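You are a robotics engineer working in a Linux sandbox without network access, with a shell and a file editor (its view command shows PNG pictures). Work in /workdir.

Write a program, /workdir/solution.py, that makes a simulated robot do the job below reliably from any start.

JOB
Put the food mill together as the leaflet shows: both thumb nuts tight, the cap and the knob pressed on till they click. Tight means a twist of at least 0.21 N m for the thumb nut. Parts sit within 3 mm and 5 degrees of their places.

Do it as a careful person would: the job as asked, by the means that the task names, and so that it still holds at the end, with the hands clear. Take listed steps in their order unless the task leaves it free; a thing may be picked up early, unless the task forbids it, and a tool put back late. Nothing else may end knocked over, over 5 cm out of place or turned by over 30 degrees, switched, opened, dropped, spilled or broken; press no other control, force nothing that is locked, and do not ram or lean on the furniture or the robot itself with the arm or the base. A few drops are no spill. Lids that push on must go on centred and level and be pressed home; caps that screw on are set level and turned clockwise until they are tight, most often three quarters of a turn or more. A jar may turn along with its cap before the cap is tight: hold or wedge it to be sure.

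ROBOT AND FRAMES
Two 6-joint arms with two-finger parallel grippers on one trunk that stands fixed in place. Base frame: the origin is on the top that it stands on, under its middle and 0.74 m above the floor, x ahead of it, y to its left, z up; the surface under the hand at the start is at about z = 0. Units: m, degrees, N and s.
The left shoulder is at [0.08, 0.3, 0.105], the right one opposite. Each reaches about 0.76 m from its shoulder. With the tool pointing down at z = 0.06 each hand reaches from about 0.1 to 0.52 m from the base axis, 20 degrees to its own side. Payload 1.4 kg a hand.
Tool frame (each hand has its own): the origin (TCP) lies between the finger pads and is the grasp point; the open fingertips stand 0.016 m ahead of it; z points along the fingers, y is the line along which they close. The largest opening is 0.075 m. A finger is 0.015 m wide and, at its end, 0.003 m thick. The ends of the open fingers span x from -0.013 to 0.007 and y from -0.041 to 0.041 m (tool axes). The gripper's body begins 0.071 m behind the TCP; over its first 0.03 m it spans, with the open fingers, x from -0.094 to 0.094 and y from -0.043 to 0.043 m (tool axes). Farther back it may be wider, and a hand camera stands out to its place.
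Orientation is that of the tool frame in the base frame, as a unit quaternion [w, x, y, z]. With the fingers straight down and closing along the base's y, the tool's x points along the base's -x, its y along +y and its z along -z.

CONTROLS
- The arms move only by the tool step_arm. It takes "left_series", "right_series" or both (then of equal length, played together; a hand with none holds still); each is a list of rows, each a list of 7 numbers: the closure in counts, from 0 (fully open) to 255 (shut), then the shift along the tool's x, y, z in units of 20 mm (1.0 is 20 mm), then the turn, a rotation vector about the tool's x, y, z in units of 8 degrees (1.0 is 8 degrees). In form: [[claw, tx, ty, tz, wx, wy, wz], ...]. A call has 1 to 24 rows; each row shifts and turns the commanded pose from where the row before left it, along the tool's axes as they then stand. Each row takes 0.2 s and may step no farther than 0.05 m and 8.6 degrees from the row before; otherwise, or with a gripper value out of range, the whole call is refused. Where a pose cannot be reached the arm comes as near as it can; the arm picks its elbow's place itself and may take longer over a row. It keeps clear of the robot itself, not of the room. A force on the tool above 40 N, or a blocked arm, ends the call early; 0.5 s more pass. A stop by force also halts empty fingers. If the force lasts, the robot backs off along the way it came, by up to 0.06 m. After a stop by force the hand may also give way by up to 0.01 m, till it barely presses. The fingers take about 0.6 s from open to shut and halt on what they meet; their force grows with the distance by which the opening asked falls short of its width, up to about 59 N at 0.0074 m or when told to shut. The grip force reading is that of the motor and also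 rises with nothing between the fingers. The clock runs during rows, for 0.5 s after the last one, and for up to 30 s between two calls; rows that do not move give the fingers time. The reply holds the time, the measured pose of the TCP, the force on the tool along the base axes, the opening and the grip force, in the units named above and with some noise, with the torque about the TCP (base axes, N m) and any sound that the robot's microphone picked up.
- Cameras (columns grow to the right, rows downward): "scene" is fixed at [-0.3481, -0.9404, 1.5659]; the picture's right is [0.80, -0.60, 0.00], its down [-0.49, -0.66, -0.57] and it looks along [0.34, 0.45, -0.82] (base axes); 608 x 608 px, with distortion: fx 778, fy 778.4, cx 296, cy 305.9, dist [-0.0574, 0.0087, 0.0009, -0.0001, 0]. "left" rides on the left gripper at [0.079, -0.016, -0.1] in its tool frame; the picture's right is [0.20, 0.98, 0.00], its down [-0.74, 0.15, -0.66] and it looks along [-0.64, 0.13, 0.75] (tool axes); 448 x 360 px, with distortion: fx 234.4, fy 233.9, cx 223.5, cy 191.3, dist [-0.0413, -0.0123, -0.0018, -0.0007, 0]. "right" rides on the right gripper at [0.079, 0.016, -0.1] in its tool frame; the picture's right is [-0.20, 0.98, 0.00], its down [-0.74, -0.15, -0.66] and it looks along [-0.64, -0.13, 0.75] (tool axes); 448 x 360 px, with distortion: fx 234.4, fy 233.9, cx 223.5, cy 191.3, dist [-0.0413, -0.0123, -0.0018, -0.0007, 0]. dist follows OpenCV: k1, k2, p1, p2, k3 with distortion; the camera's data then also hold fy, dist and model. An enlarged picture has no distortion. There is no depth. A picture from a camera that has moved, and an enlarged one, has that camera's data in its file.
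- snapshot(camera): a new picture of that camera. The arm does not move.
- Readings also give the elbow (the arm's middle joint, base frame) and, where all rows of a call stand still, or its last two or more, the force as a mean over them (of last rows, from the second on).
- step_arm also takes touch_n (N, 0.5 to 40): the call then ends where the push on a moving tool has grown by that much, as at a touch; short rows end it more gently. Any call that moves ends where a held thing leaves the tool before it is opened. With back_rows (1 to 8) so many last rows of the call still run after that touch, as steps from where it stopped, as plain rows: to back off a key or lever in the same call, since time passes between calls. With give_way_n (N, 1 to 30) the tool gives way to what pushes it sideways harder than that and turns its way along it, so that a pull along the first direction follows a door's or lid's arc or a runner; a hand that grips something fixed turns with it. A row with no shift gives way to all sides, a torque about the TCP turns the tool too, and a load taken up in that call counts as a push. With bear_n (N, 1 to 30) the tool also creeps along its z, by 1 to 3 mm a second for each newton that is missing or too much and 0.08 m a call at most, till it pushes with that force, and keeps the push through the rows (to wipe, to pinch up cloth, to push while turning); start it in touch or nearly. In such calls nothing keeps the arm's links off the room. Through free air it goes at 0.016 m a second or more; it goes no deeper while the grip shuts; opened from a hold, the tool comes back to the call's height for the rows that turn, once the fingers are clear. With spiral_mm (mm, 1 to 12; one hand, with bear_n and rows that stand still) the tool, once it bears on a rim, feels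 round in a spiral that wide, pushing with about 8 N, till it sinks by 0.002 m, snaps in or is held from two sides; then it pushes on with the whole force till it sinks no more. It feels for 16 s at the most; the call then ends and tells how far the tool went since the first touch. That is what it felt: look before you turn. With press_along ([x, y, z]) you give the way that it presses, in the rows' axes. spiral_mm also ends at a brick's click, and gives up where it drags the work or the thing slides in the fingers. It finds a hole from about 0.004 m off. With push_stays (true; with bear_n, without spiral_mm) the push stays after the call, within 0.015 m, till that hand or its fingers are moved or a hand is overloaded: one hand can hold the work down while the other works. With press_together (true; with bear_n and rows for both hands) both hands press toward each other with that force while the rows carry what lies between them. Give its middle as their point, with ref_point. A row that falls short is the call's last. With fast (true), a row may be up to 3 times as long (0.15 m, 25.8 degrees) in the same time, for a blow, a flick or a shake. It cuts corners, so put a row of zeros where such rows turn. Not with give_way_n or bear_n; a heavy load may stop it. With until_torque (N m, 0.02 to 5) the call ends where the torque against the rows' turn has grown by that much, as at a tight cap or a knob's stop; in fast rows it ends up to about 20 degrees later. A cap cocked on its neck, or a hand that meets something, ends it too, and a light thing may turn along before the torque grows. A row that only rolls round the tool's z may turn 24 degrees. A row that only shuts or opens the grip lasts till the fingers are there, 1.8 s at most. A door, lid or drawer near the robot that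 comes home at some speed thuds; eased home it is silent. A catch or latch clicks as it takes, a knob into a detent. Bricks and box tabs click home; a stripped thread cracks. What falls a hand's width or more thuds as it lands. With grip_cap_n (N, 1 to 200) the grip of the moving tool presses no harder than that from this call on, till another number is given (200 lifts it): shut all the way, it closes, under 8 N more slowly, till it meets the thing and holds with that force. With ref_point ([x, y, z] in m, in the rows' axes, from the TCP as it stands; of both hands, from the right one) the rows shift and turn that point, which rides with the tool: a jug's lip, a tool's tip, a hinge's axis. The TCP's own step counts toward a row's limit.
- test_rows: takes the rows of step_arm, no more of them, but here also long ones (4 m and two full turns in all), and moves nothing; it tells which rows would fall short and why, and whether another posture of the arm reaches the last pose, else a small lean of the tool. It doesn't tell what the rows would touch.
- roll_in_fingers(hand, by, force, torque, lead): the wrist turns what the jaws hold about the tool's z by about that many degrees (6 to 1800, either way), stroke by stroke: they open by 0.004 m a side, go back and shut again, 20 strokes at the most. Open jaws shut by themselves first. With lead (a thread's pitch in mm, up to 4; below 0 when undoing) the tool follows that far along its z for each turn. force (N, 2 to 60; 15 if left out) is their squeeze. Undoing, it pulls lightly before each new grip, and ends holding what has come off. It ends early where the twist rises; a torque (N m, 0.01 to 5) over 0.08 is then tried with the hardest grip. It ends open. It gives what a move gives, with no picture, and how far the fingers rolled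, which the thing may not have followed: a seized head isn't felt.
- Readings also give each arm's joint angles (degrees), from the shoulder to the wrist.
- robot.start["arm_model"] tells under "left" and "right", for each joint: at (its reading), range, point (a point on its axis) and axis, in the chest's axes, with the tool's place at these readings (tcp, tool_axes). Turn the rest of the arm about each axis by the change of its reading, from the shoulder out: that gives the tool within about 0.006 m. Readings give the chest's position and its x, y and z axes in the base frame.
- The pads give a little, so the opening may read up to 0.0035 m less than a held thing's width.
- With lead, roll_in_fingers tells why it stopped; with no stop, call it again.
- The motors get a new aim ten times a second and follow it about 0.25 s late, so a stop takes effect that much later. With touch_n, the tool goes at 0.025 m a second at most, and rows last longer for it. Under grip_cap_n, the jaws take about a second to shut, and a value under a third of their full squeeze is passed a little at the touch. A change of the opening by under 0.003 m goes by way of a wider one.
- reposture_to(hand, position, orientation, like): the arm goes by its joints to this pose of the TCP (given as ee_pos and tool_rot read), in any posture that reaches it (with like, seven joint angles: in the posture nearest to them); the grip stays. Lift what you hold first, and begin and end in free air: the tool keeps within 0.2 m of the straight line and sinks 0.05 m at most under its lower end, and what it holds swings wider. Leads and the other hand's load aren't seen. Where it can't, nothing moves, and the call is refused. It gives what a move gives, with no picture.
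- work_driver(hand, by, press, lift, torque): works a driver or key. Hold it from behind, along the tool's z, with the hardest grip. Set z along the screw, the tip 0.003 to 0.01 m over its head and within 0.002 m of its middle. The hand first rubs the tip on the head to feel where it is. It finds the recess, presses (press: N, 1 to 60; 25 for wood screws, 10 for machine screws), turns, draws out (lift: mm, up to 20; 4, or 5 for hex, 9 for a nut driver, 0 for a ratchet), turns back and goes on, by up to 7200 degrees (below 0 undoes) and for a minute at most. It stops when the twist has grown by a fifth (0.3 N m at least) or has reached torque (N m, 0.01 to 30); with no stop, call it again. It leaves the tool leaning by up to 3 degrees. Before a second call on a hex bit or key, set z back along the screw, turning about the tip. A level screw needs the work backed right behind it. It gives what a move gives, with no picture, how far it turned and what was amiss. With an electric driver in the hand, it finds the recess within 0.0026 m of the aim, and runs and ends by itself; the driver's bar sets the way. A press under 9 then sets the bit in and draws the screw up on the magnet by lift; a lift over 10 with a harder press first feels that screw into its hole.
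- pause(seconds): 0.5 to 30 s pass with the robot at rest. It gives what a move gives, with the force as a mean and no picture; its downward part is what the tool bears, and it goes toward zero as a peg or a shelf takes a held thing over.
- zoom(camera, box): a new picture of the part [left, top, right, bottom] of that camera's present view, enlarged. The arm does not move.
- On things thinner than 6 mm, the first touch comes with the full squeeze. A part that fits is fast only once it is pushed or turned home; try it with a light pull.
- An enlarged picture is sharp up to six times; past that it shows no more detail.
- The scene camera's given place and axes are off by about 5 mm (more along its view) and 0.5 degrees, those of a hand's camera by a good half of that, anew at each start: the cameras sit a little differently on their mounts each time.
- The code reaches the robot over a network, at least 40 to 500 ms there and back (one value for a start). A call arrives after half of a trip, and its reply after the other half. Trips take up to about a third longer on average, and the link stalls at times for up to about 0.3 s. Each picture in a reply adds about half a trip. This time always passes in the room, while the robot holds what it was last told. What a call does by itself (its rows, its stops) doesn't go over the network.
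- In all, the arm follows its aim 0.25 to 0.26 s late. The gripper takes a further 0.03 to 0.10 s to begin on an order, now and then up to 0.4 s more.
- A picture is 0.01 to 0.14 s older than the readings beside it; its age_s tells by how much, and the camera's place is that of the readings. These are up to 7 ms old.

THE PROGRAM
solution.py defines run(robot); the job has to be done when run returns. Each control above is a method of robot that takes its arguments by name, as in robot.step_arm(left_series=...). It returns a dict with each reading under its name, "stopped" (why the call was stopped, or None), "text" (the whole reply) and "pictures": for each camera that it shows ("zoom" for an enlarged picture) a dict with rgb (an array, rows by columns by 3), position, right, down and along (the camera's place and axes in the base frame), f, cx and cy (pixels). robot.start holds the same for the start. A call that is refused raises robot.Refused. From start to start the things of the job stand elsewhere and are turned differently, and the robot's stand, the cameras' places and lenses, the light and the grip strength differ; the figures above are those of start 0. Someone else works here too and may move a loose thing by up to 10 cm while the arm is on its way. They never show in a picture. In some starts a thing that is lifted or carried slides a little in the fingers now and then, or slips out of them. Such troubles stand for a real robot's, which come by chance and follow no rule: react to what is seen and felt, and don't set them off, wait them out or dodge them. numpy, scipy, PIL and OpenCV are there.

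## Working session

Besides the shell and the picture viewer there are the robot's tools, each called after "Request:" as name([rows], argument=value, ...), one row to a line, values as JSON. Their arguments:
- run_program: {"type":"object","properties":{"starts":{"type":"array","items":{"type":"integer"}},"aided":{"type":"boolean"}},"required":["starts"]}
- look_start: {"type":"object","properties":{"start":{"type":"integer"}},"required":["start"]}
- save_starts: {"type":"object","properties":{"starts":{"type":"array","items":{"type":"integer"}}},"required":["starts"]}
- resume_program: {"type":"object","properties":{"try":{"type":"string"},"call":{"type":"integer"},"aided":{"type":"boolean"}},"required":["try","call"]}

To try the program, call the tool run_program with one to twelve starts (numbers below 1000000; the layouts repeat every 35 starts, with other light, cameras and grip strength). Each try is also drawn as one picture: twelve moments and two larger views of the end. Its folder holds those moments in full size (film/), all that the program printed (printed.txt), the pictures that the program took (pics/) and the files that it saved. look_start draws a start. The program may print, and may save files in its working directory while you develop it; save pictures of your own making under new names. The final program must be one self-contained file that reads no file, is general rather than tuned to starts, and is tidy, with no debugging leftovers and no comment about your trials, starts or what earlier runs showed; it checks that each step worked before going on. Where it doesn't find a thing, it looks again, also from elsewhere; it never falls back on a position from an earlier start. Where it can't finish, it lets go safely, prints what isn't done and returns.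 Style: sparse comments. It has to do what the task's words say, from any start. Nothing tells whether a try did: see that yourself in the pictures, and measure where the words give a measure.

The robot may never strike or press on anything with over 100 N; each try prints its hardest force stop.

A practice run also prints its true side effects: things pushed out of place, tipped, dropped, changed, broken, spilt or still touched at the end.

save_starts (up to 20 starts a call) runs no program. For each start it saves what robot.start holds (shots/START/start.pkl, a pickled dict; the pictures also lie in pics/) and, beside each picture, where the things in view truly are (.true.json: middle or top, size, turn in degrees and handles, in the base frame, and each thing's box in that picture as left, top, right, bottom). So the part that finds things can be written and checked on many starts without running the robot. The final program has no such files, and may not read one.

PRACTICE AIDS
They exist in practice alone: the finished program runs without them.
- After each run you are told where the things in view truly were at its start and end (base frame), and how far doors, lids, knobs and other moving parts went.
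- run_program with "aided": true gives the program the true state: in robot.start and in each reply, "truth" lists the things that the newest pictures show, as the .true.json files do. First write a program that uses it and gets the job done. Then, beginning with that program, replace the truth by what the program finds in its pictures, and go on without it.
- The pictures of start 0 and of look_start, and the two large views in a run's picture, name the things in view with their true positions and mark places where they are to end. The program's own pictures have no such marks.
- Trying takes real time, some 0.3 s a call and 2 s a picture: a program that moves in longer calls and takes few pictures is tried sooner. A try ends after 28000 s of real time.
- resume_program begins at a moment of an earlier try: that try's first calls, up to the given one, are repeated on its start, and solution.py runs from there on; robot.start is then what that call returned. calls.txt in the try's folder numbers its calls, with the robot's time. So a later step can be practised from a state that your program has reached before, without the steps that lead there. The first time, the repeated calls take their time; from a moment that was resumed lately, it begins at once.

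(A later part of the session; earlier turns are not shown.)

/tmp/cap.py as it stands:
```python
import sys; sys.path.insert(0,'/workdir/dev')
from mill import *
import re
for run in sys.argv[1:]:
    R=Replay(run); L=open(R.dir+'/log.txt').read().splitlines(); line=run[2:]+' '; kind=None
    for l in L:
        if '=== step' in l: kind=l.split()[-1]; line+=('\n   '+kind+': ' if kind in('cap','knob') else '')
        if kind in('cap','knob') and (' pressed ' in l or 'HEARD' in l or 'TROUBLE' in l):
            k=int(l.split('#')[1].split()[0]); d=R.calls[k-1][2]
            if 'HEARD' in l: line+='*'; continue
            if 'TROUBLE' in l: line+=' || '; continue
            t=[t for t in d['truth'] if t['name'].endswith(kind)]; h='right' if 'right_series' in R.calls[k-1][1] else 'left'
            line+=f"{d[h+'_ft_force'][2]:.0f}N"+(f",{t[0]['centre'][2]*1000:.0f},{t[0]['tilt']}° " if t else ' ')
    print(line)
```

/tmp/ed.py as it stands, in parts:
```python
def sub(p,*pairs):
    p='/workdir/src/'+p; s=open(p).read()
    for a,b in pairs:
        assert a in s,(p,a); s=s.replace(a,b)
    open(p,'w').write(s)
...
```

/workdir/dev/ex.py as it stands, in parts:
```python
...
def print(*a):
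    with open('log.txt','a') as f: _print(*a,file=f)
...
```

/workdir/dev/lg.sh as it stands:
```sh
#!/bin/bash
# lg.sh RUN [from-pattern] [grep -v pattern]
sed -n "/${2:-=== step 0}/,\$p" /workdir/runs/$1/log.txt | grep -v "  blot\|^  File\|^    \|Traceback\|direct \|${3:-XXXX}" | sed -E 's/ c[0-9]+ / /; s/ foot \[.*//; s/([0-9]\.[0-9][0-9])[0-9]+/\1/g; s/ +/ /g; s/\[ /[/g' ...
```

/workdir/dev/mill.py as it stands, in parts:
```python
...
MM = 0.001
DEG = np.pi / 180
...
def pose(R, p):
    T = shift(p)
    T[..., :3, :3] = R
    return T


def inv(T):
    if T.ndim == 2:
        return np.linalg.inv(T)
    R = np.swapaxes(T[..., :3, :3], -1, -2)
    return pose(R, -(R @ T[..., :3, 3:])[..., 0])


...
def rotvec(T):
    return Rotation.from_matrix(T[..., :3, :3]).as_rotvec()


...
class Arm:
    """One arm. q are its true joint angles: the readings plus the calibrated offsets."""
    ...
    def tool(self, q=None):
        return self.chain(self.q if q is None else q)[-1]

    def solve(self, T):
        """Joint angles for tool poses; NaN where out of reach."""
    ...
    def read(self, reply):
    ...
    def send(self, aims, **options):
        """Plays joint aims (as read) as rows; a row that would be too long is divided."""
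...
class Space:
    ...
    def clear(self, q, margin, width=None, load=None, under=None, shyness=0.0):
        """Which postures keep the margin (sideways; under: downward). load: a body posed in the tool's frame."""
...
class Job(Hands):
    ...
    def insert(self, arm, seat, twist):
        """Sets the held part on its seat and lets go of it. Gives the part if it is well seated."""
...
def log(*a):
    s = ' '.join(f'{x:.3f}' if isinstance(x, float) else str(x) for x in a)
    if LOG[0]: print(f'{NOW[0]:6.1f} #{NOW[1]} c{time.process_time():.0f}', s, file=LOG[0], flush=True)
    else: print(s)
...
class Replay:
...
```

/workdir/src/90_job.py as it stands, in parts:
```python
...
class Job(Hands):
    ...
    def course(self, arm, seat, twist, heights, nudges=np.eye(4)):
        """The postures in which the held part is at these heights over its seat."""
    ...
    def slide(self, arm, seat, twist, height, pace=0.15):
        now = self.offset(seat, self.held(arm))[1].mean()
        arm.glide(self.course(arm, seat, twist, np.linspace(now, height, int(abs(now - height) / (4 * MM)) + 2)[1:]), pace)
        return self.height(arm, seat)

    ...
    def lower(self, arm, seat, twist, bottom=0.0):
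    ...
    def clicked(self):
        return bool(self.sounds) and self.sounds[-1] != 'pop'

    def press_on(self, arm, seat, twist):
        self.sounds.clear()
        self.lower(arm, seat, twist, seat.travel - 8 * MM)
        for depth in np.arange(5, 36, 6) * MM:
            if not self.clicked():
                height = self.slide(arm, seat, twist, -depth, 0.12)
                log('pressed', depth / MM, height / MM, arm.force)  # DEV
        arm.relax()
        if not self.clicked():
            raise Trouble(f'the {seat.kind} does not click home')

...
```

```bash
cd /workdir; cat src/85_hands.py
```

```text
# ---------------------------------------------------------------- picking up and putting down

STANDS = 0.01       # the height of the stands on which bridge and crank lie ready


def travel_time(arm, q):
    return abs((q - arm.q) * [1.5, 1, 1, 1, 1, 0.7]).max(-1)


Plan = namedtuple('Plan', 'cost arm start grip grasp goal final')


class Hands(Survey):
    """Takes parts up and puts them down."""

    def __init__(self, robot):
        super().__init__(robot)
        self.mounted, self.origin, self.last_seen, self.shunned = [], None, {}, []

    def stack(self):
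        return [self.foot] + self.mounted

    def on_stack(self, part):
        x, y, z = abs(move(inv(self.foot.T), part.middle))
        return x < 0.125 and y < 0.08 and z > FOOT_TOP * MM

    def close_ups(self, point, radius, count=2, slope=40):
        """Whole and enlarged views of a place, from so many sides."""
        wholes, zooms = [], []
        for arm in sorted(self.arms, key=lambda arm: abs(norm((point - arm.base)[:2]) - 0.15)):
            if len(zooms) < count and arm not in self.loads and self.park(self.other(arm)):
                space = self.space(arm)
                q, cameras = self.outlooks(arm, space, point, 0.15 + radius, 0.34 + radius, radius + 0.02)
                rays = cameras[:, :3, 3] - point
                costs = travel_time(arm, q) + 5 * norm(rays, axis=1) + 2 * abs(angle(rays, UP) - slope * DEG)
                for _ in range(min(len(q), count + 3)):
                    crowded = sum(6 * np.maximum(slope * DEG - angle(rays, v.T[:3, 3] - point), 0) for v in zooms)
                    k = (costs + crowded).argmin()
                    costs[k] += 100
                    if len(zooms) < count and self.go(arm, q[k], space):
                        wholes.append(self.tint(self.snap(arm)))
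                        zooms += [self.tint(view) for view in [self.zoom(arm, point, radius + 0.025)] if view]
        return wholes, zooms

    def register(self, views):
        """Shifts each camera till the mill is where it sees it."""
        for view in views:
            shifts = lattice(6 * MM, 0.75 * MM) @ view.T[:3, :3].T
            carry([view], inv(best_step(self.stack(), [view], self.standing(), shifts, MM)))

    def set_on_ground(self, part, views):
        """Depth is what the pictures tell least well; the ground under the part helps."""
        up, dots = UP * np.sign(part.T[2, 2]), part.mesh.dots(4 * MM)
        if angle(part.T[:3, 2], up) < 5 * DEG:
            carry([part], spin(np.cross(part.T[:3, 2], up), part.middle))
        P = move(part.T, dots)
        gaps = np.array([(P[:, 2] - edge(self.floor, np.ones((5, 5))).ravel()[cells(P)]).min() for edge in (cv2.dilate, cv2.erode)])
        gap = np.clip(0, *(gaps - STANDS * (part.kind in ('bridge', 'crank') and gaps[0] > 4 * MM)))
        ray = np.mean([unit(view.T[:3, 3] - part.middle) for view in views], axis=0)
        log('ground', gaps / MM) if abs(gap) > 3 * MM else None  # DEV
        if abs(gap) < 7 * MM:
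            carry([part], shift(-0.4 * gap * ray / ray[2]))

    def inspect(self, part, least=0.45):
        """Measures the part from close by. Gives whether it is there, and the pictures of its surroundings."""
        mark(self, 'inspect', part)  # DEV
        others, poses, lying = self.standing([part]), [part.T], not self.on_stack(part)
        wholes, views = self.close_ups(part.middle, part.mesh.radius, *((2, 40) if lying else (3, 30)))
        self.carve(wholes)
        if not views:
            return False, wholes
        for view in views:
            view.unknown = view.flags
        if lying:
            attitudes = np.vstack([way[3] for way in LOOKS[part.kind][1]])
            if part.mesh.radius > 0.04:
                attitudes = turn(2, degrees(-12, 13, 2)) @ pose(part.T[:3, :3], [0, 0, 0])
            poses += [T for _, T in self.guesses(part.kind, attitudes, move(part.T, part.mesh.heart)[:2], views)]
        else:
            self.register(views)
            poses.append(best_step([part], views, others, lattice(9 * MM, 1.5 * MM, np.arange(-6, 13, 2) * MM), 1.5 * MM, caution=0.3) @ part.T)
        found, likeness = self.recognise(part.kind, poses, views, others)
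        if 0.3 < likeness < 0.62 and (part.mesh.radius < 0.065 or part.kind in self.last_seen):
            rival, better = self.scan(part.kind, views, others, found.middle, part.mesh.radius / 2 + 0.01, 6)
            if better > max(likeness + 0.05, 0.55):
                found, likeness = rival, better
        log('inspect', part.kind, float(likeness), found.middle, (found.middle - part.middle) / MM, float(angle(found.T[:3, 2], UP) / DEG))  # DEV
        keep_fit(views, [found], others, 'inspect')  # DEV
        if likeness < least - 0.07 * (not lying):
            return False, wholes
        part.T = found.T
        if lying:
            self.set_on_ground(part, views)
        return True, wholes

    def look_around(self, kind, views, place):
        """Searches the ground for what is missing: near this place, or else everywhere."""
        spots = self.spots()
        spots = spots if place is None else spots[norm(spots[:, :2] - place[:2], axis=1) < 0.14]
        self.ceiling = 0.07
        try:
            for arm in self.arms:
                if len(spots) and norm(spots - arm.base, axis=1).min() < 0.35 and self.park(self.other(arm)):
                    views += self.tour(arm, spots, 9 if place is None else 4, [v.T for v in views])
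        finally:
            self.ceiling = 0.0
        self.take_stock(views, place)

    def look_closely(self, kind, views, place):
        """Searches all that stands around this place for a fallen part."""
        place = np.r_[place[:2], 0.07 if norm((place - self.foot.middle)[:2]) < 0.1 else 0.02]
        wholes, zooms = self.close_ups(place, 0.1, 5, 30)
        views += wholes
        self.register([view for view in zooms if Outline(view, self.foot, self.standing()).share > 0.2])
        if zooms:
            found, likeness = self.scan(kind, zooms, self.standing(), place, 0.135)
            self.parts += [found] * int(likeness > 0.4)

    def locate(self, kind, choose, least):
        """A loose part of this kind, freshly measured; None if it is nowhere to be found. choose ranks several."""
        views, done = [], 0
        for _ in range(12):
            spare = [b for b in self.parts if b.kind == kind and b not in self.mounted]
            if spare and (done > 2 or kind not in dict(self.missing()) or kind not in self.last_seen):
                part = min(spare, key=choose)
                there, wholes = self.inspect(part, least)
                if there:
                    return part
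                self.parts.remove(part)
                self.last_seen.setdefault(kind, part.middle)
                views += wholes
            place = self.last_seen.get(kind, self.foot.middle)
            nearby = [(self.look_around, place), (self.look_closely, self.foot.middle)]
            searches = nearby[::-1 if norm((place - self.foot.middle)[:2]) < 0.1 else 1] + [(self.look_around, None)]
            searches += [(self.look_closely, place), *nearby, (self.look_around, None)]
            if done == len(searches):
                break
            look, where = searches[done]
            mark(self, look.__name__, kind, where)  # DEV
            look(kind, views, where)
            done += 1
            log('searched', kind, look.__name__, len(views), self.missing())  # DEV
        return None

    def spaces(self, part):
        return [Space(self.heights([part]), arm, self.other(arm), self.other(arm).parked) for arm in self.arms]

    def resting_places(self, part, space):
        """Free places on level ground, by turns handy for one arm and for both."""
        points = part.mesh.points
        base = norm(points[points[:, 2] < 2 * MM, :2] - part.mesh.middle[:2], axis=1).max()
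        free = (space.heights < self.floor + MM) & ((self.unseen < self.floor + MM) | self.shadow([part]))
        room = sum(cv2.distanceTransform(np.uint8(free & (abs(self.floor - z) < MM)), cv2.DIST_L2, 5) * CELL
                   for z in (0, BOARD_TOP * MM))
        fits = np.argwhere(room[::5, ::5] > min(base, 0.05) + 0.014) * 5
        spots = np.c_[CORNER + CELL * fits, self.floor[tuple(fits.T)]]
        reach = np.array([norm(spots[:, :2] - arm.base[:2], axis=1) for arm in self.arms])
        costs = (0.5 * norm(spots - part.middle, axis=1) + (reach.min(0) < 0.17) - 4 * np.minimum(room[tuple(fits.T)] - base, 0.04)
                 + 0.2 * (abs(move(inv(self.foot.T), spots)[:, :2]) < [0.18, 0.13]).all(1))
        chosen = []
        for handiness in [abs(reach - 0.3).min(0), abs(reach - 0.3).sum(0), abs(reach - 0.3).sum(0)] * 4:
            if np.isfinite(costs).any():
                chosen.append(spots[(costs + handiness).argmin()])
                costs[norm(spots - chosen[-1], axis=1) < 0.06] = np.inf
        return chosen

    def drops(self, grip, spot, space):
        """Per yaw and tip: the pose in which to let go of a part at this place. Also the tips, and which poses are free."""
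        mesh, tips = SHAPES[grip.kind], np.outer(np.arange(0, RIGHTING[grip.kind] + 1, 9), [1, -1]).ravel()[1:]
        tips = tips if grip.kind in ('bowl', 'hopper') else np.r_[tips, 90, -90, 180]
        poses = shift(spot) @ each(ROUND, turn(grip.hinge, tips * DEG)) @ shift(-mesh.middle)
        poses = rise(spot[2] - move(poses, mesh.points)[..., 2].min(1)) @ poses
        return poses, np.tile(abs(tips), len(ROUND)), space.over(poses, mesh.dots(7 * MM), 6 * MM) > -MM

    def takes(self, part, grip, spaces):
        """Per arm, equivalent pose and grasp: the cost of taking the part. Grasps like those that failed cost more."""
        starts, bold = equivalents(part), spaces if self.squeeze is None else self.spaces(part)
        costs = np.array([rate(b, grip, starts, self.clearance(part), 12, b is not s and s) for b, s in zip(bold, spaces)])
        for arm, tool in self.shunned:
            apart = norm(rotvec(inv(tool) @ each(starts, grip.grasps)), axis=1).reshape(len(starts), -1)
            costs[self.arms.index(arm)] += 5 * np.maximum(1 - apart / (40 * DEG), 0)
        return costs + grip.costs

    def cheapest(self, part, grip, takes, gives, goals, final):
        total = takes.min(1) + gives.min(1)
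        a, n = np.unravel_index(total.argmin(), total.shape)
        start, goal = equivalents(part)[takes[a, :, n].argmin()], goals[gives[a, :, n].argmin()]
        return Plan(total[a, n] if final else 0.6 * total[a, n] + 5, self.arms[a], start, grip, grip.grasps[n], goal, final)

    def transfers(self, part, grip, spaces, gives):
        """Plans to set the part down where it can be gripped anew. gives: per arm and grasp, the cost of seating it."""
        main, takes, plans = GRIPS[part.kind], self.takes(part, grip, spaces), []
        usable = takes.min((0, 1)) < takes.min() + 12
        folds = (SYMMETRIES[part.kind][:, 2, 2] > 0).sum()
        for spot in self.resting_places(part, spaces[0]) if usable.any() else []:
            poses, tips, free = self.drops(grip, spot, spaces[0])
            onward = np.array([rate(space, main, poses[tips == 0]) for space in spaces]) + main.costs + gives[:, None]
            onward = np.tile(onward.min((0, 2)).reshape(folds, -1).min(0), folds).repeat(len(tips) // len(ROUND))
            extra = np.where(tips < 90, onward + tips / 6, 15 + tips / 6 + 20 * (part.T[2, 2] > -0.3))
            k = free & np.isfinite(extra)
            if k.any():
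                puts = np.array([rate(space, grip.only(usable), poses[k]) for space in spaces]) + extra[k, None]
                plans.append(self.cheapest(part, grip.only(usable), takes[..., usable], puts, poses[k], False))
                if plans[-1].cost < 0.6 * takes.min() + 12:
                    break
        return plans

    def plan(self, part, seat, scatter):
        """How to take the part, and whether it goes to its seat or first to a rest. Without a seat, it goes to a rest."""
        mark(self, 'plan', part, seat, scatter)  # DEV
        main, self.squeeze = GRIPS[part.kind], None
        spaces, gives, plans = self.spaces(part), np.tile(main.seat_costs, (2, 1, 1)), []
        takes = self.takes(part, main, spaces)
        if takes.min() > 8 or scatter > 1:
            self.squeeze = part.middle
            takes = self.takes(part, main, spaces)
        if seat:
            gives = gives + [rate(s, main, each(seat.frame(), seat.turns), seat.travel, seat.lean) for s in spaces]
            gives += scatter * rng.random(gives.shape)
            plans.append(self.cheapest(part, main, takes, gives, seat.turns, True))
            log('direct', part.kind, float(plans[0].cost), plans[0].arm.name, float(takes.min()), float(gives.min()))  # DEV
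        for grip in [main] + [grip for grip in MAKESHIFTS if grip.kind == part.kind]:
            if all(plan.cost > (12 if grip is main else 17) for plan in plans):
                plans += self.transfers(part, grip, spaces, gives.min(1))
        if not any(np.isfinite(plan.cost) for plan in plans):
            raise Trouble(f'there is no way to grasp the {part.kind}')
        plan = min(plans, key=lambda plan: plan.cost)
        log('plan', part.kind, float(plan.cost), plan.arm.name, plan.final, 'pitch', float(angle(plan.grasp[:3, 2], -UP) / DEG), plan.grip.costs is not main.costs, self.squeeze)  # DEV
        return plan

    def clearance(self, part):
        """How far the part has to be raised before it can be moved sideways."""
        if not self.on_stack(part):
            return 0.012
        P = move(part.T, part.mesh.dots(4 * MM))
        return max((cv2.dilate(stamp(self.floor, self.stack()), np.ones((9, 9))).ravel()[cells(P)] - P[:, 2]).max(), 0) + 0.012

    def follow(self, arm, tools, pivots=None, hinge=None, pace=0.3, **options):
        """Goes through these tool poses, leaning outward where the arm has to."""
        hinges = None if hinge is None else np.tile(hinge, (len(tools), 1))
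        q, _ = arm.lean(tools, tools[:, :3, 3] if pivots is None else pivots, 30, hinges)
        if np.isnan(q).any():
            raise Trouble('a pose is out of reach')
        return arm.glide(q, pace, **options)

    def back_off(self, arm, distance=0.045):
        back = -arm.tool()[:3, 2]
        for way in (back, unit(back + UP), UP):
            tools = shift(np.outer(np.linspace(0, distance, 6)[1:], way)) @ arm.tool()
            q, leans = arm.lean(tools, tools[:, :3, 3], 30)
            if np.isfinite(leans).all():
                return arm.glide(q, 0.4)
        raise Trouble(f'the {arm.name} hand cannot draw back')

    def lift(self, arm, height):
        self.follow(arm, rise(np.linspace(0, height, 9)[1:]) @ arm.tool(), pace=0.35)

    def opening(self, arm, part, tool):
        """As wide as there is room to open the fingers around the part."""
        space = self.space(arm, [part])
        for width in np.linspace(part.grip.opening, part.grip.narrow, 4):
            if space.over(rise(2 * MM)[None] @ tool, arm.hand(width).dots(9 * MM), 2 * MM)[0] > 0:
                break
        return width

    def take_away(self, part):
        """Notes that the ground is bare where the part lay, but for the stands that some lie on."""
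        under = self.shadow([part])
        self.unseen[under] = np.minimum(self.unseen, self.floor + STANDS * (part.kind in ('bridge', 'crank')))[under]
        self.parts.remove(part)

    def approach(self, arm, tool, what):
        """Brings the hand to a little behind this pose."""
        behind = tool @ rise(-0.045)
        q, lean = arm.lean(behind[None], behind[None, :3, 3], 22)
        if not np.isfinite(lean[0]) or not self.go(arm, q[0]):
            raise Trouble(f'there is no free way to the {what}')

    def own_view(self, arm, part):
        view = part.mesh.radius < 0.06 and self.zoom(arm, part.middle, part.mesh.radius + 0.02) or self.snap(arm)
        view.screens = []
        return view

    def pick(self, plan, part):
        arm, grasp, others = plan.arm, plan.grasp, self.standing([part])
        part.T, part.grip = plan.start, plan.grip
        self.shunned.append((arm, part.T @ grasp))
        self.park(self.other(arm))
        arm.grip(self.opening(arm, part, part.T @ grasp))
        self.approach(arm, part.T @ grasp, part.kind)
        view, before = self.tint(self.own_view(arm, part)), part.T
        carry([part], best_step([part], [view], others, lattice(7 * MM, MM), 1.3 * MM))
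        find_spin(part, [view], 0)
        freedoms = [loose([part], part.middle, [2, 2, 0.3], [0.1, 0.1, 1.5]), depth_free(view, part.middle)]
        align([(view, part)], freedoms, (2.5, 1.2), others)
        likeness = self.likeness(part, [view], others)
        log('pregrasp', part.kind, float(likeness), (part.T - before)[:3, 3] / MM, freedoms[1].x / MM)  # DEV
        keep_fit([view], [part], others, 'pregrasp')  # DEV
        if likeness < 0.28:
            part.T = before
            raise Trouble(f'the {part.kind} is no longer where it was')
        tool = part.T @ grasp
        way = np.linspace(arm.q, arm.solve(tool), 4)[1:]
        if np.isnan(way).any() or self.space(arm).from_robot(way).min() < 0.045 and not arm.allows(way):
            raise Trouble(f'the arm cannot get at the {part.kind} this way')
        self.follow(arm, tool @ rise(-np.linspace(0.035, 0.008, 4)))
        arm.settle(tool @ rise(-0.008), sideways=1.5 * MM, height=3 * MM, tries=1)
        for tries in (3, 1, 1, 1, 1, 1):
            arm.settle(tool, sideways=MM, height=0.9 * MM, tries=tries)
            if norm((arm.tool() - tool)[:3, 3]) < 2 * MM or arm.strain() > 0.013:
                break
        log('at grasp', (arm.tool() - tool)[:3, 3] / MM, arm.force)  # DEV
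        if norm((arm.tool() - tool)[:3, 3]) > 4 * MM:
            self.back_off(arm)
            raise Trouble(f'the fingers are blocked at the {part.kind}')
        arm.grip(0, grip_cap_n=200)
        log('gripped', arm.width / MM, (arm.tool() - tool)[:3, 3] / MM)  # DEV
        if not part.grip.holds(arm.width):
            arm.grip(self.opening(arm, part, tool))
            self.back_off(arm)
            raise Trouble(f'the fingers missed the {part.kind}')
        height, self.origin = self.clearance(part), self.origin if self.on_stack(part) else part.T
        self.take_away(part)
        self.last_seen.pop(part.kind, None)
        # The jaws centre the part and square it; it can only be off in the plane of the pads.
        off = inv(arm.tool()) @ tool
        hold = shift(off[:3, 3] * [1, 0, 1]) @ turn(1, rotvec(off)[1]) @ inv(grasp)
        self.loads[arm] = Body(part.mesh, hold, part.kind, part.grip)
        self.lift(arm, height)
        if height < 0.03:
            self.back_off(arm, 0.025)
        self.check_hold(arm)

    def held(self, arm):
        load = self.loads[arm]
        return Body(load.mesh, arm.tool() @ load.T, load.kind, load.grip)

    def let_go(self, arm):
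        """Opens the fingers and draws them back; gives the part."""
        part = self.held(arm)
        arm.relax()
        arm.grip(self.opening(arm, part, arm.tool()))
        del self.loads[arm]
        self.parts.append(part)
        self.back_off(arm)
        return part

    def find_in_hand(self, arm, part, views, others):
        """Finds how the part has slid and tipped between the pads; gives the freedom that it has there."""
        if not part.grip.holds(arm.width):
            raise Slip(f'the {part.kind} has slipped out of the fingers')
        pivot, axes, thin = arm.tool()[:3, 3], arm.tool()[:3, :3], part.grip.width < 5 * MM
        tips = degrees(-27, 28, 3) if part.mesh.radius < 0.06 else degrees(-12, 12.1, 1)
        before, found = part.T, []

        def freedom():
            return loose([part], pivot, [2, 1 + thin, 2], [1 + 2 * thin, 3, 1 + 2 * thin], axes)

        for reach, step, wider, caution in ((8, 1, 1, 1), (28, 2, 1.6, 0.15)):
            part.T, shifts = before, lattice(reach * MM, step * MM, [-MM, 0, MM]) @ axes[:, [0, 2, 1]].T
            motions = np.array([spin(wider * tip * axes[:, 1], pivot) for tip in tips])
            carry([part], best_step([part], views, others, shifts, (0.6 + 0.7 * step) * MM, motions, caution))
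            find_spin(part, views, 24 * (part.kind == 'paddle' or part.kind == 'hopper' and len(views) > 1))
            fit = agreement(align([(view, part) for view in views], [freedom()], (3, 1.5), others, count=100))
            found.append((fit - 0.08 * bool(found), part.T))
            if fit > 0.7:
                break
        log('  held', [round(f, 2) for f, _ in found]) if len(found) > 1 else None  # DEV
        part.T = max(found, key=lambda f: f[0])[1]
        return freedom()

    def check_hold(self, arm):
        mark(self, 'check_hold', arm)  # DEV
        part, others = self.held(arm), self.standing()
        if part.grip.askew and part.grip.holds(arm.width):
            return
        view, before = self.own_view(arm, part), part.T
        freedoms = [self.find_in_hand(arm, part, [view], others), depth_free(view, part.middle)]
        fit = agreement(align([(view, part)], freedoms, (1.8, 1), others, count=150))
        log('in hand', part.kind, float(fit), 'moved', (part.T - before)[:3, 3] / MM, rotvec(inv(arm.tool()) @ part.T @ inv(before) @ arm.tool()) / DEG, freedoms[1].x / MM)  # DEV
        keep_fit([view], [part], others, 'hand')  # DEV
        if fit > 0.35:
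            self.loads[arm].T = inv(arm.tool()) @ part.T

    def put_down(self, arm, goal):
        load = self.loads[arm]
        above = rise(0.03) @ goal @ inv(load.T)
        q, lean = arm.lean(above[None], above[None, :3, 3], 20)
        if not np.isfinite(lean[0]) or not self.go(arm, q[0]):
            raise Trouble(f'there is no free way to put the {load.kind} down')
        self.check_hold(arm)
        self.follow(arm, rise(np.linspace(0.02, 0.005, 3)) @ goal @ inv(load.T))
        arm.settle(goal @ inv(load.T), sideways=3 * MM, height=MM, tries=3)
        self.let_go(arm)

    def lay_aside(self, arm):
        """Puts the held part back where it lay, or else in a free place."""
        part, space, goals, costs = self.held(arm), self.space(arm), [self.origin[None]], [[0]]
        for rank, spot in enumerate(self.resting_places(part, space)):
            poses, tips, free = self.drops(part.grip, spot, space)
            goals, costs = goals + [poses[free]], costs + [1 + 10 * rank + tips[free]]
        goals = np.vstack(goals)[np.argsort(np.concatenate(costs))]
        q = arm.solve(goals @ inv(self.loads[arm].T))
        for goal in goals[space.clear(q, 2 * MM, under=-2 * MM)][:6]:
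            try:
                return self.put_down(arm, goal)
            except Slip:
                raise
            except Trouble:
                if arm not in self.loads:
                    return
        raise Trouble(f'there is no place to put the {part.kind} down')
```

```bash
cd /workdir; python /tmp/cap.py 024_start32 024_start33 024_start37 024_start26 024_start27 024_start28 024_start31 024_start34 024_start45 024_start51 2>&1 | cut -c1-260; W=170 dev/lg.sh 024_start32 "=== step 12" "cal\|scan" | head -50
```

```text
4_start32 
   knob: *3N,169,2° 
   cap: 5N,161,3° 7N,160,4° 8N,160,5° 11N,159,5° 11N,159,6° 13N,159,7°  || 6N,161,2° 7N,161,3° 9N,160,4° *12N,160,4° 
4_start33 
   knob:  || *4N,170,3° 
   cap: 4N,161,4° 8N,160,4° 8N,160,5° 10N,159,6° 12N,159,6° 13N,159,7°  || 5N,161,4° 8N,160,4° *8N,160,5° 
4_start37 
   knob: *5N,169,2° 
   cap: 6N,161,5° 8N,160,6° 9N,160,6° 10N,159,7° 12N,159,8° 15N,159,8°  || 6N,161,4° 8N,160,4° *10N,160,5° 
4_start26 
   knob: *6N,169,2° 
   cap: 8N,161,2° *13N,160,2° 
4_start27 
   knob: *3N,170,1° 
   cap: 8N,161,0° 8N,160,1° *13N,160,1° 
4_start28 
   knob: *4N,170,2° 
   cap: 6N,160,4° 10N,159,5° *15N,159,5° 
4_start31 
   knob: *6N,170,2° 
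   cap: 8N,161,1° *11N,160,2° 
4_start34 
   knob: *6N,169,2° 
   cap: *7N,160,4° 
4_start45 
   knob: *6N,169,2° 
   cap: 6N,161,2° *11N,160,3° 
4_start51 
   knob: *6N,169,2° 
   cap: 5N,161,2° 8N,161,3° *11N,160,4° 
1900.2 #973 === step 12 cap
1915.4 #982 inspect cap 0.88 [0.27 -0.42 0.01 ] [0.38 0.04 5.14] 1.06
1915.4 #982 plan cap 3.02 right True pitch 22.50 False None
1922.5 #986 pregrasp cap 0.78 [0.83 0.63 0.02] [-0.92]
1929.7 #990 at grasp [-0.02 -0.69 0.10] [-1.2 0.9 1.6]
1931.2 #991 gripped 20.80 [0.48 -0.99 0.08]
1935.6 #994 in hand cap 0.97 moved [1.44 -0.99 -1.15] [0.19 1.52 0.04] [-0.21]
1935.6 #995 stack [np.float64(0.88)] [-0.08 0.04] 0.06
1949.0 #1000 measure cap [1, 1] 0.95 0.74 moved [-0.33 0.53 0.26] [-0.43 1.5 -0.11] st [-1. 1.8 1.3]
1952.8 #1003 measure cap [1, 1] 0.92 0.75 moved [-0.21 -0.21 -0.20] [-0.33 -0.21 0.37] st [-0.6 2.5 1.6]
1960.5 #1007 line up 1.65 [5.58] settled 0.34
1963.4 #1008 slid 3.40 2.45 [0.3 -0.1] [1.9 2. 2.7]
1965.9 #1009 pressed 5.00 1.81 [-0.9 0.3 4.9]
1968.7 #1010 pressed 11.00 0.96 [0.1 0. 6.9]
1971.7 #1011 pressed 17.00 0.44 [-0.8 -0.8 8.3]
1975.4 #1012 pressed 23.00 -0.16 [0. -0.6 10.9]
1979.5 #1013 pressed 29.00 -0.40 [-0.8 -2.4 11.2]
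1984.2 #1014 pressed 35.00 -0.56 [-1.8 -3.2 12.7]
1985.7 #1015 TROUBLE the cap does not click home 
1999.8 #1020 stack [np.float64(0.85)] [0.19 0.03] -0.09
2012.5 #1025 measure cap [1, 1] 0.95 0.61 moved [1.10 0.79 0.08] [0.50 -0.53 -0.16] st [-0.1 2.6 1.3]
2017.4 #1029 measure cap [1, 1] 0.95 0.59 moved [0.16 -0.14 -0.16] [0.16 -0.28 0.06] st [0.8 2. 1. ]
2024.2 #1033 line up 1.63 [9.16] settled 0.75
2027.3 #1034 slid 3.40 2.88 [0.6 -0.4] [1.7 2.3 1.6]
2029.9 #1035 pressed 5.00 2.46 [0.5 1.4 6. ]
2032.6 #1036 pressed 11.00 1.83 [0.8 1.2 7.3]
2035.7 #1037 pressed 17.00 1.40 [0.3 0.1 9.2]
2039.6 #1038 HEARD snap
2039.6 #1038 pressed 23.00 0.34 [0.6 1. 11.6]
2045.2 #1041 TRUE cap [256. 39. 160.] yaw 75.0 tilt 0 z [0.15, 0.16]
2056.0 #1044 END
```

```bash
cd /workdir; cat dev/hooks.py | head -120
```

```text
import pickle, time, sys, glob
from PIL import Image
np.set_printoptions(precision=3, suppress=True, linewidth=190)
LOG = [None]; NOW = [0.0, 0]
def log(*a):
    s = ' '.join(f'{x:.3f}' if isinstance(x, float) else str(x) for x in a)
    if LOG[0]: print(f'{NOW[0]:6.1f} #{NOW[1]} c{time.process_time():.0f}', s, file=LOG[0], flush=True)
    else: print(s)
def draw(view, bodies, scale=1, others=()):
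    im = cv2.resize(view.rgb, None, fx=scale, fy=scale, interpolation=cv2.INTER_CUBIC); im = np.uint8(255 * (im / 255) ** 0.7)
    for b in bodies:
        o = Outline(view, b, others, 900)
        for u in np.round((o.u + 0.5) * scale - 0.5).astype(int): im[u[1], u[0]] = (0, 255, 255)
    return im
def sheet(ims, cols, out, scale=1):
    h, w = max(i.shape[0] for i in ims), max(i.shape[1] for i in ims)
    ims = [np.pad(i, ((0, h - i.shape[0]), (0, w - i.shape[1]), (0, 0))) for i in ims]; ims += [ims[0] * 0] * (-len(ims) % cols)
    a = np.vstack([np.hstack(ims[i:i + cols]) for i in range(0, len(ims), cols)])
    Image.fromarray(cv2.resize(a, None, fx=scale, fy=scale, interpolation=cv2.INTER_AREA)).save(out)
class Fake:
    def __init__(s, start): s.start = start
VIEWS = []
def keep_view(v): v.n = NOW[1]
class Tape:
    """Records every reply, so that a try can be replayed offline."""
    def __init__(s, robot):
        s.r, s.start, s.Refused = robot, robot.start, robot.Refused
        s.f = open('tape.pkl', 'wb'); pickle.dump(dict(robot.start), s.f); LOG[0] = open('log.txt', 'w'); MARKS[0] = open('marks.pkl', 'wb')
    def __getattr__(s, name):
        def call(**a):
            NOW[1] += 1
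            t0 = time.time()
            try: r = getattr(s.r, name)(**a)
            except s.r.Refused as e:
                pickle.dump((name, a, str(e)), s.f); log('REFUSED', name, str(e)); raise
            d = dict(r); d['pictures'] = {k: {x: y for x, y in p.items() if x != 'rgb'} for k, p in r.get('pictures', {}).items()}
            d['wall'] = time.time() - t0; note_truth(r)
            pickle.dump((name, a, d), s.f); s.f.flush(); NOW[0] = r.get('time_s', NOW[0])
            if r.get('stopped'): log('stopped:', r['stopped'])
            return r
        return call
class Replay:
    class Refused(Exception): pass
    def __init__(s, run, strict=True):
        s.dir = f'/workdir/runs/{run}'; f = open(s.dir + '/tape.pkl', 'rb'); s.start = pickle.load(f); s.calls = []; s.strict = strict; NOW[1] = 0
        while True:
            try: s.calls.append(pickle.load(f))
            except Exception: break
    def reply(s, k):
        name, a, d = s.calls[k - 1]
        if isinstance(d, str): raise s.Refused(d)
        files = [f for f in sorted(glob.glob(f'{s.dir}/pics/*.png'), key=lambda f: int(f.split('/')[-1].split('_')[0])) if '/000_' not in f]
        n = sum(len(c[2]['pictures']) for c in s.calls[:k - 1] if not isinstance(c[2], str))
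        d = dict(d); d['pictures'] = {c: dict(p, rgb=np.array(Image.open(files[n]).convert('RGB'))) for c, p in d['pictures'].items()}
        return d
    def __getattr__(s, name):
        def call(**a):
            NOW[1] += 1
            if NOW[1] > len(s.calls) or s.calls[NOW[1] - 1][0] != name: raise EOFError(f'tape ends or diverges at {NOW[1]}')
            r = s.reply(NOW[1]); NOW[0] = r.get('time_s', NOW[0]); return r
        return call
def load_views(run):
    """All pictures of a taped try as views of a fresh Sight."""
    R = Replay(run); S = Survey(R); V = []
    for k, (name, a, d) in enumerate(R.calls):
        if isinstance(d, str): continue
        if name in ('snapshot', 'zoom'):
            NOW[1] = k; V.append(S.snap({x.name: x for x in S.arms}.get(a['camera']), a.get('box')))
        else: S.report(d)
    return S, V, R
KINDS = dict(zip(['catch bowl','spacer tube','mill hopper','sieve disc','mill paddle','thrust bush','mill bridge','mill crank','thumb nut','spindle cap','crank knob'], 'bowl tube hopper sieve paddle bush bridge crank nut cap knob'.split()))
def truth(s):
    import json
    T = []
    for c in ('scene', 'left', 'right'):
        for t in json.load(open(f'/workdir/shots/{s}/pics/000_{c}.true.json'))['things']:
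            if t['name'] in KINDS and not any(t['name'] == u['name'] and t['centre'] == u['centre'] for u in T): T.append(dict(t, kind=KINDS[t['name']]))
    return T
def dump(S, name, *extra):
    r = S.robot; S.robot = None; S.pools = {}
    for a in S.arms: a.robot = None
    pickle.dump((S, *extra), open(name, 'wb')); S.robot = r
    for a in S.arms: a.robot = r
def heights_picture(S):
    h = stamp(S.clutter, S.standing()); im = cv2.applyColorMap(np.uint8(np.clip(np.sqrt(h / 0.2), 0, 1) * 255), cv2.COLORMAP_TURBO)[..., ::-1]
    return np.ascontiguousarray(im[160:560, 50:950][::-1, ::-1])
def flags_picture(v):
    im = v.rgb // 3
    for f, c in ((FOREIGN, (90, 90, 160)), (GROUND, (0, 90, 0)), (DARK, (0, 0, 0)), (PALE, (255, 255, 255)), (RED, (255, 0, 0)), (TAN, (255, 200, 0))): im[v.flags & f > 0] = c
    return im
def keep_fit(views, bodies, others, name):
    if LOG[0] and views:
        os.makedirs('fits', exist_ok=True)
        sheet([draw(v, bodies, 1 if v.arm else 0.735, others) for v in views], 3, f'fits/{NOW[1]:04d}_{name}_{bodies[-1].kind}.jpg')
def checkpoint(S, name, *extra):
    if LOG[0]:
        hands = [a.hands for a in S.arms]
        for a in S.arms: a.hands = {}
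        pools = S.pools; dump(S, f'cp_{NOW[1] + BASE[0]:04d}_{name}.pkl', *extra); S.pools = pools
        for a, h in zip(S.arms, hands): a.hands = h
BASE = [0]
def restore(robot, pattern):
    f = sorted(glob.glob('/workdir/runs/' + pattern))[-1]; S, *extra = pickle.load(open(f, 'rb')); BASE[0] = int(f.split('cp_')[1][:4])
    S.robot = robot
    for a in S.arms: a.robot = robot
    for b in S.parts + list(S.loads.values()): b.mesh = SHAPES[b.kind]
    S.last_seen, S.shunned = getattr(S, 'last_seen', {}), getattr(S, 'shunned', [])
    for b in S.loads.values(): b.grip = getattr(b, 'grip', None) or GRIPS[b.kind]
    return (S, *extra)
TRUTH = {}
def note_truth(r):
    seen = {}
    for t in r.get('truth') or []:
        seen.setdefault(KINDS.get(t['name'], t['name']), []).append(t)
    TRUTH.update(seen)
def true(kind):
    return ' ; '.join(f"{kind} {np.array(t['centre'])*1000} yaw {t.get('yaw')} tilt {t.get('tilt')} z {t.get('foot_top_z')}" for t in TRUTH.get(kind, []))
def start_number(): return int(os.getcwd().split('start')[-1].split('_')[0])
def light(S):
    """Small copy of what changes."""
```

```bash
cd /workdir; cat > /tmp/stiff.py <<'E'
import sys; sys.path.insert(0,'/workdir/dev')
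from mill import *
np.set_printoptions(precision=2, suppress=True, linewidth=200)
run=sys.argv[1]; a,b=int(sys.argv[2]),int(sys.argv[3])
R=Replay(run)
arms={n:Arm(R,n,lambda r:None) for n in ('left','right')}
aim={n:None for n in arms}
for k,(name,args,d) in enumerate(R.calls,1):
    if isinstance(d,str): continue
    if name=='reposture_to':
        n=args['hand']; q=np.array(args['orientation']); aim[n]=pose(Rotation.from_quat(np.roll(q,-1)).as_matrix(), np.array(args['position']))
    if name=='step_arm':
        for n in arms:
            if n+'_series' in args and aim[n] is not None:
                for r in args[n+'_series']:
                    aim[n]=aim[n]@pose(Rotation.from_rotvec(np.array(r[4:])*8*DEG).as_matrix(), np.array(r[1:4])*0.02)
                if a<=k<=b:
                    A=arms[n]; A.read(d); qa=A.solve(aim[n]); e=qa-A.reading
                    nud=1e-5*np.eye(6); T=A.tool(); Tn=A.tool(A.q+nud)
                    J=np.c_[(Tn-T)[:,:3,3], rotvec(Tn@inv(T))].T/1e-5
                    tau=-J.T@np.r_[A.force,A.moment]
                    print(k,n,'q',A.reading/DEG,'err',e/DEG,'K',np.round(tau/e),'F',A.force, 'lev',J[2]*1000)
E
python /tmp/stiff.py 024_start32 1007 1014;python /tmp/stiff.py 024_start32 1033 1038
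```

```text
1007 right q [61.1  10.72 79.34 62.94  4.8  15.5 ] err [ 0.2  -0.73  0.22  0.02  0.26  0.11] K [   9.  -10.  115. 1125.   -2.    8.] F [0.8 1.1 0.7] lev [   0.   -365.68 -316.56  -71.5     1.96    2.18]
1008 right q [61.17 10.53 82.34 60.54  4.83 15.56] err [ 0.03 -0.81  0.81 -0.8  -0.09  0.06] K [447. -51.  90. -53.  73.  -5.] F [1.9 2.  2.7] lev [   0.   -365.8  -317.55  -69.85    2.01    2.09]
1009 right q [60.97  9.51 84.06 58.63  4.73 15.57] err [ 0.07 -0.12  1.42 -0.9  -0.35  0.02] K [-283. -819.   59.  -16.  -21. -221.] F [-0.9  0.3  4.9] lev [   0.   -366.61 -323.01  -74.75    1.73    2.41]
1010 right q [61.27  9.03 84.93 57.84  4.68 15.47] err [ 0.18  0.45  2.17 -1.51 -0.31  0.15] K [  4. 308.  57. -17.  -1.  -0.] F [0.1 0.  6.9] lev [   0.   -366.38 -324.94  -76.38    1.66    2.49]
1011 right q [61.05  7.93 86.69 56.08  4.58 15.56] err [ 0.14  1.27  1.96 -1.15 -0.03  0.45] K [-44. 138.  72. -18. -22.  -2.] F [-0.8 -0.8  8.3] lev [   0.   -366.3  -329.88  -80.85    1.31    2.83]
1012 right q [61.27  7.42 87.57 55.2   4.78 15.77] err [ 0.24  1.49  2.6  -1.66  0.29  0.26] K [ 19. 151.  75. -23.  -6.   2.] F [ 0.  -0.6 10.9] lev [   0.   -366.3  -332.19  -82.89    1.7     2.88]
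1013 right q [61.41  6.74 88.65 54.11  5.1  15.71] err [ 0.04  2.08  2.99 -1.95 -0.07  0.01] K [183. 113.  59.  -6.  50. 378.] F [-0.8 -2.4 11.2] lev [   0.   -366.2  -335.22  -85.67    2.53    2.8 ]
1014 right q [61.3   5.85 90.   52.75  4.8  15.5 ] err [ 0.01  2.91  3.08 -1.96 -0.27  0.19] K [-43.  93.  63.  -3.  -5.  -2.] F [-1.8 -3.2 12.7] lev [   0.   -365.98 -339.06  -89.22    1.88    3.1 ]
1033 right q [60.58 12.13 77.18 64.79  4.59 17.68] err [ 0.02  0.15 -0.64  0.09 -0.11 -0.25] K [-183. -207.   76. -320.   -1.   -0.] F [-1.  -1.3 -1.9] lev [   0.   -367.23 -311.75  -67.49   -0.01    2.82]
1034 right q [60.74 11.6  80.85 61.85  4.72 17.84] err [ 0.12 -0.66  0.67 -0.55  0.21  0.28] K [ 56. -27.  83. -74. -11.  -2.] F [1.7 2.3 1.6] lev [   0.   -367.1  -314.03  -66.69    0.22    2.74]
1035 right q [60.69 10.42 82.72 59.96  4.79 17.89] err [ 0.1   0.15  1.18 -0.67  0.26  0.47] K [-72. 735. 101. -56.   8.  -0.] F [0.5 1.4 6. ] lev [   0.   -367.31 -319.55  -71.63    0.38    2.99]
1036 right q [60.83  9.85 83.68 59.07  4.71 18.13] err [ 0.16  0.68  1.85 -1.2   0.29  0.26] K [ 12. 207.  78. -37. -11.  -0.] F [0.8 1.2 7.3] lev [   0.   -367.11 -321.94  -73.71    0.02    3.25]
1037 right q [60.91  8.84 85.29 57.47  4.9  18.11] err [-0.05  1.36  1.82 -1.01  0.29 -0.05] K [-121.  137.   93.  -39.  -19.   15.] F [0.3 0.1 9.2] lev [   0.   -367.02 -326.45  -77.77    0.52    3.36]
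1038 right q [60.91  8.23 86.37 56.6   4.9  18.11] err [-0.16  1.82  2.28 -1.53 -0.01 -0.22] K [  2. 122.  94. -33.  -8.   4.] F [ 0.6  1.  11.6] lev [   0.   -366.21 -328.41  -79.38    0.52    3.46]
```

```bash
cd /workdir; cat > /tmp/stiff2.py <<'E'
import sys; sys.path.insert(0,'/workdir/dev')
from mill import *
np.set_printoptions(precision=2, suppress=True, linewidth=200)
for run in sys.argv[1:]:
  R=Replay(run)
  arms={n:Arm(R,n,lambda r:None) for n in ('left','right')}
  aim={n:None for n in arms}; E=[];Tq=[]; age={}
  for k,(name,args,d) in enumerate(R.calls,1):
    if isinstance(d,str): continue
    if name=='reposture_to':
        n=args['hand']; q=np.array(args['orientation']); aim[n]=pose(Rotation.from_quat(np.roll(q,-1)).as_matrix(), np.array(args['position'])); age[n]=0
    if name=='step_arm':
        for n in arms:
            if n+'_series' in args and aim[n] is not None:
                for r in args[n+'_series']:
                    aim[n]=aim[n]@pose(Rotation.from_rotvec(np.array(r[4:])*8*DEG).as_matrix(), np.array(r[1:4])*0.02); age[n]+=1
                if d['stopped']: aim[n]=None; continue
                if age[n]<70 and n=='right':
                    A=arms[n]; A.read(d); qa=A.solve(aim[n]); e=qa-A.reading
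                    nud=1e-5*np.eye(6); T=A.tool(); Tn=A.tool(A.q+nud)
                    J=np.c_[(Tn-T)[:,:3,3], rotvec(Tn@inv(T))].T/1e-5
                    if np.isfinite(e).all(): E.append(e); Tq.append(-J.T@np.r_[A.force,A.moment])
  E=np.array(E);Tq=np.array(Tq)
  print(run,len(E))
  for j in range(6):
    p=np.polyfit(Tq[:,j],E[:,j],1); print('  j',j+1,'K',round(1/p[0],1),'icpt',round(p[1]/DEG,2),'corr',round(np.corrcoef(E[:,j],Tq[:,j])[0,1],2),'sd e',round(E[:,j].std()/DEG,2),'sd tau',round(Tq[:,j].std(),2))
E
python /tmp/stiff2.py 024_start32 024_start37
```

```text
024_start32 284
  j 1 K 129.9 icpt -0.02 corr 0.41 sd e 0.25 sd tau 0.24
  j 2 K 192.9 icpt -0.1 corr 0.3 sd e 0.63 sd tau 0.63
  j 3 K 84.1 icpt -0.02 corr 0.8 sd e 0.66 sd tau 0.77
  j 4 K -103.0 icpt -0.18 corr -0.39 sd e 0.61 sd tau 0.43
  j 5 K 122.1 icpt 0.01 corr 0.13 sd e 0.41 sd tau 0.11
  j 6 K 10.3 icpt 0.05 corr 0.72 sd e 0.74 sd tau 0.09
024_start37 256
  j 1 K 147.5 icpt -0.03 corr 0.32 sd e 0.27 sd tau 0.22
  j 2 K 465.4 icpt -0.12 corr 0.1 sd e 0.58 sd tau 0.47
  j 3 K 96.5 icpt -0.07 corr 0.73 sd e 0.54 sd tau 0.67
  j 4 K -105.6 icpt -0.12 corr -0.41 sd e 0.55 sd tau 0.41
  j 5 K 88.2 icpt -0.02 corr 0.17 sd e 0.45 sd tau 0.12
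  j 6 K 10.6 icpt 0.05 corr 0.73 sd e 0.7 sd tau 0.09
```

```bash
cd /workdir; cat > /tmp/e1.py <<'E'
exec(open('/tmp/ed.py').read())
sub('90_job.py',("""    def press_on(self, arm, seat, twist):
        self.sounds.clear()
        self.lower(arm, seat, twist, seat.travel - 8 * MM)
        for depth in np.arange(5, 36, 6) * MM:
            if not self.clicked():
                height = self.slide(arm, seat, twist, -depth, 0.12)
                log('pressed', depth / MM, height / MM, arm.force)  # DEV
""","""    def press_on(self, arm, seat, twist):
        \"\"\"Presses harder step by step. Each step also makes up for the tilt by which the soft joints have given way.\"\"\"
        self.sounds.clear()
        self.lower(arm, seat, twist, seat.travel - 8 * MM)
        for _ in range(12):
            if not self.clicked() and arm.force[2] < 22:
                goal = self.course(arm, seat, twist, self.height(arm, seat) - 6 * MM)[0]
                arm.send(np.linspace(arm.aim, arm.aim + goal - arm.q, 5)[1:])
                log('pressed', self.height(arm, seat) / MM, rotvec(inv(arm.tool(goal)) @ arm.tool()) / DEG, arm.force)  # DEV
"""))
E
cat /tmp/ed.py; python /tmp/e1.py; W=170 dev/lg.sh 024_start34 "=== step 10" "cal\|scan" | head -40
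```

```text
def sub(p,*pairs):
    p='/workdir/src/'+p; s=open(p).read()
    for a,b in pairs:
        assert a in s,(p,a); s=s.replace(a,b)
    open(p,'w').write(s)
def cut(p,a,b,new):
    p='/workdir/src/'+p; s=open(p).read(); i=s.index(a); j=s.index(b,i) if b else len(s); open(p,'w').write(s[:i]+new+s[j:])
1300.5 #759 === step 10 crank
1309.9 #766 inspect crank 0.73 [0.39 -0.63 0.04] [-1.45 1.42 2.84] 2.56
1309.9 #766 plan crank 7.59 right True pitch 15.00 False None
1315.5 #769 pregrasp crank 0.72 [0.49 0.58 0.02] [1.88]
1326.3 #778 at grasp [-0.35 -0.22 0.16] [2.2 -2.3 0.7]
1327.6 #779 gripped 22.90 [-0.66 0.08 -0.03]
1331.3 #782 in hand crank 0.87 moved [-0.38 -0.32 1.91] [0.57 0.01 -0.25] [0.71]
1331.3 #783 stack [np.float64(0.92)] [0.02 -0.21] 0.00
1342.5 #789 measure crank [1, 1, 1] 0.83 0.81 moved [0.41 -2.04 0.4 ] [-0.27 -0.02 -0.11] st [-0.5 0.2 -0.1]
1345.6 #792 measure crank [1, 1] 0.87 0.84 moved [-0.23 -0.46 0.72] [0.06 0.79 0.08] st [-0.5 -0.2 -0.5]
1351.6 #795 line up 2.01 [7.57] settled 0.67
1354.3 #796 slid 14.40 14.12 [-0.6 -1.3] [1.6 0. 0. ]
1357.4 #798 slid 6.12 9.50 [-0.3 -0.9] [1.7 0.8 3.6]
1359.4 #799 slid -0.82 8.79 [-0.1 -0.2] [0.2 -0.2 8.3]
1360.4 #800 stopped: stopped in row 2 (right hand): the force on the tool passed its limit at 40 N (the readings are from after the stop); the commanded pose is now the m
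1360.4 #800 rubbed 8.79 2.26 1.14 [-0.1 -1.4 2.3]
1362.3 #801 slid -4.00 1.85 [-0.6 -0.8] [0.5 -0.5 7.3]
1367.0 #806 measure crank [1, 1] 0.90 0.82 moved [0.52 -0.80 -1.13] [-0.19 1.46 -0.63] st [-0.7 -0.6 -0.3]
1367.0 #806 seated? crank 0.90 0.67 [0.53] 1.75
1367.0 #806 TRUE crank [262. -233. 154.] yaw 77.0 tilt 2 z [0.13, 0.17]
1367.0 #806 === step 11 knob
1380.8 #814 inspect knob 0.73 [0.35 -0.70 0.02] [-2.46 2.23 4.47 ] 0.96
1380.8 #814 ground [3.45 3.45]
1380.8 #814 plan knob 3.98 right True pitch 22.50 False None
1388.6 #819 pregrasp knob 0.59 [3.40 0.54 0.02] [2.78]
1396.1 #825 at grasp [-0.54 -0.93 -0.31] [2.4 -2.2 -0.2]
1397.8 #826 gripped 28.20 [-0.53 -1.03 -0.32]
1401.5 #829 in hand knob 0.80 moved [-0.44 1.90 1.76] [1.20 -0.28 -0.74] [0.49]
1401.5 #830 stack [np.float64(0.9)] [-0.01 0.19] 0.02
1413.1 #836 measure knob [1, 1] 0.95 0.85 moved [0.47 -1.32 -0.04] [-0.46 0.70 0.13] st [0.2 0.5 -0.4]
1414.9 #839 measure knob [1, 1] 0.92 0.86 moved [-0.07 0.09 -0.05] [-0.10 0.11 -0.02 ] st [1.1 0.6 -0.7]
1420.0 #843 line up 1.45 [7.29] settled 0.77
1422.9 #844 slid 12.00 11.90 [-0.7 0.7] [1.4 0.9 1.4]
1425.5 #845 HEARD snap
1425.5 #845 pressed 5.00 0.53 [1.5 -0.4 6.1]
1430.2 #848 TRUE knob [269. -202. 169.] yaw -49.0 tilt 2 z [0.14, 0.19]
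1430.2 #848 === step 12 cap
1448.3 #858 inspect cap 0.88 [0.31 -0.65 0.02] [-2.12 0.19 2.81] 0.94
1448.3 #858 plan cap 3.22 right True pitch 22.50 False None
1453.7 #862 pregrasp cap 0.80 [1.61 0.58 -0.01] [1.92]
```

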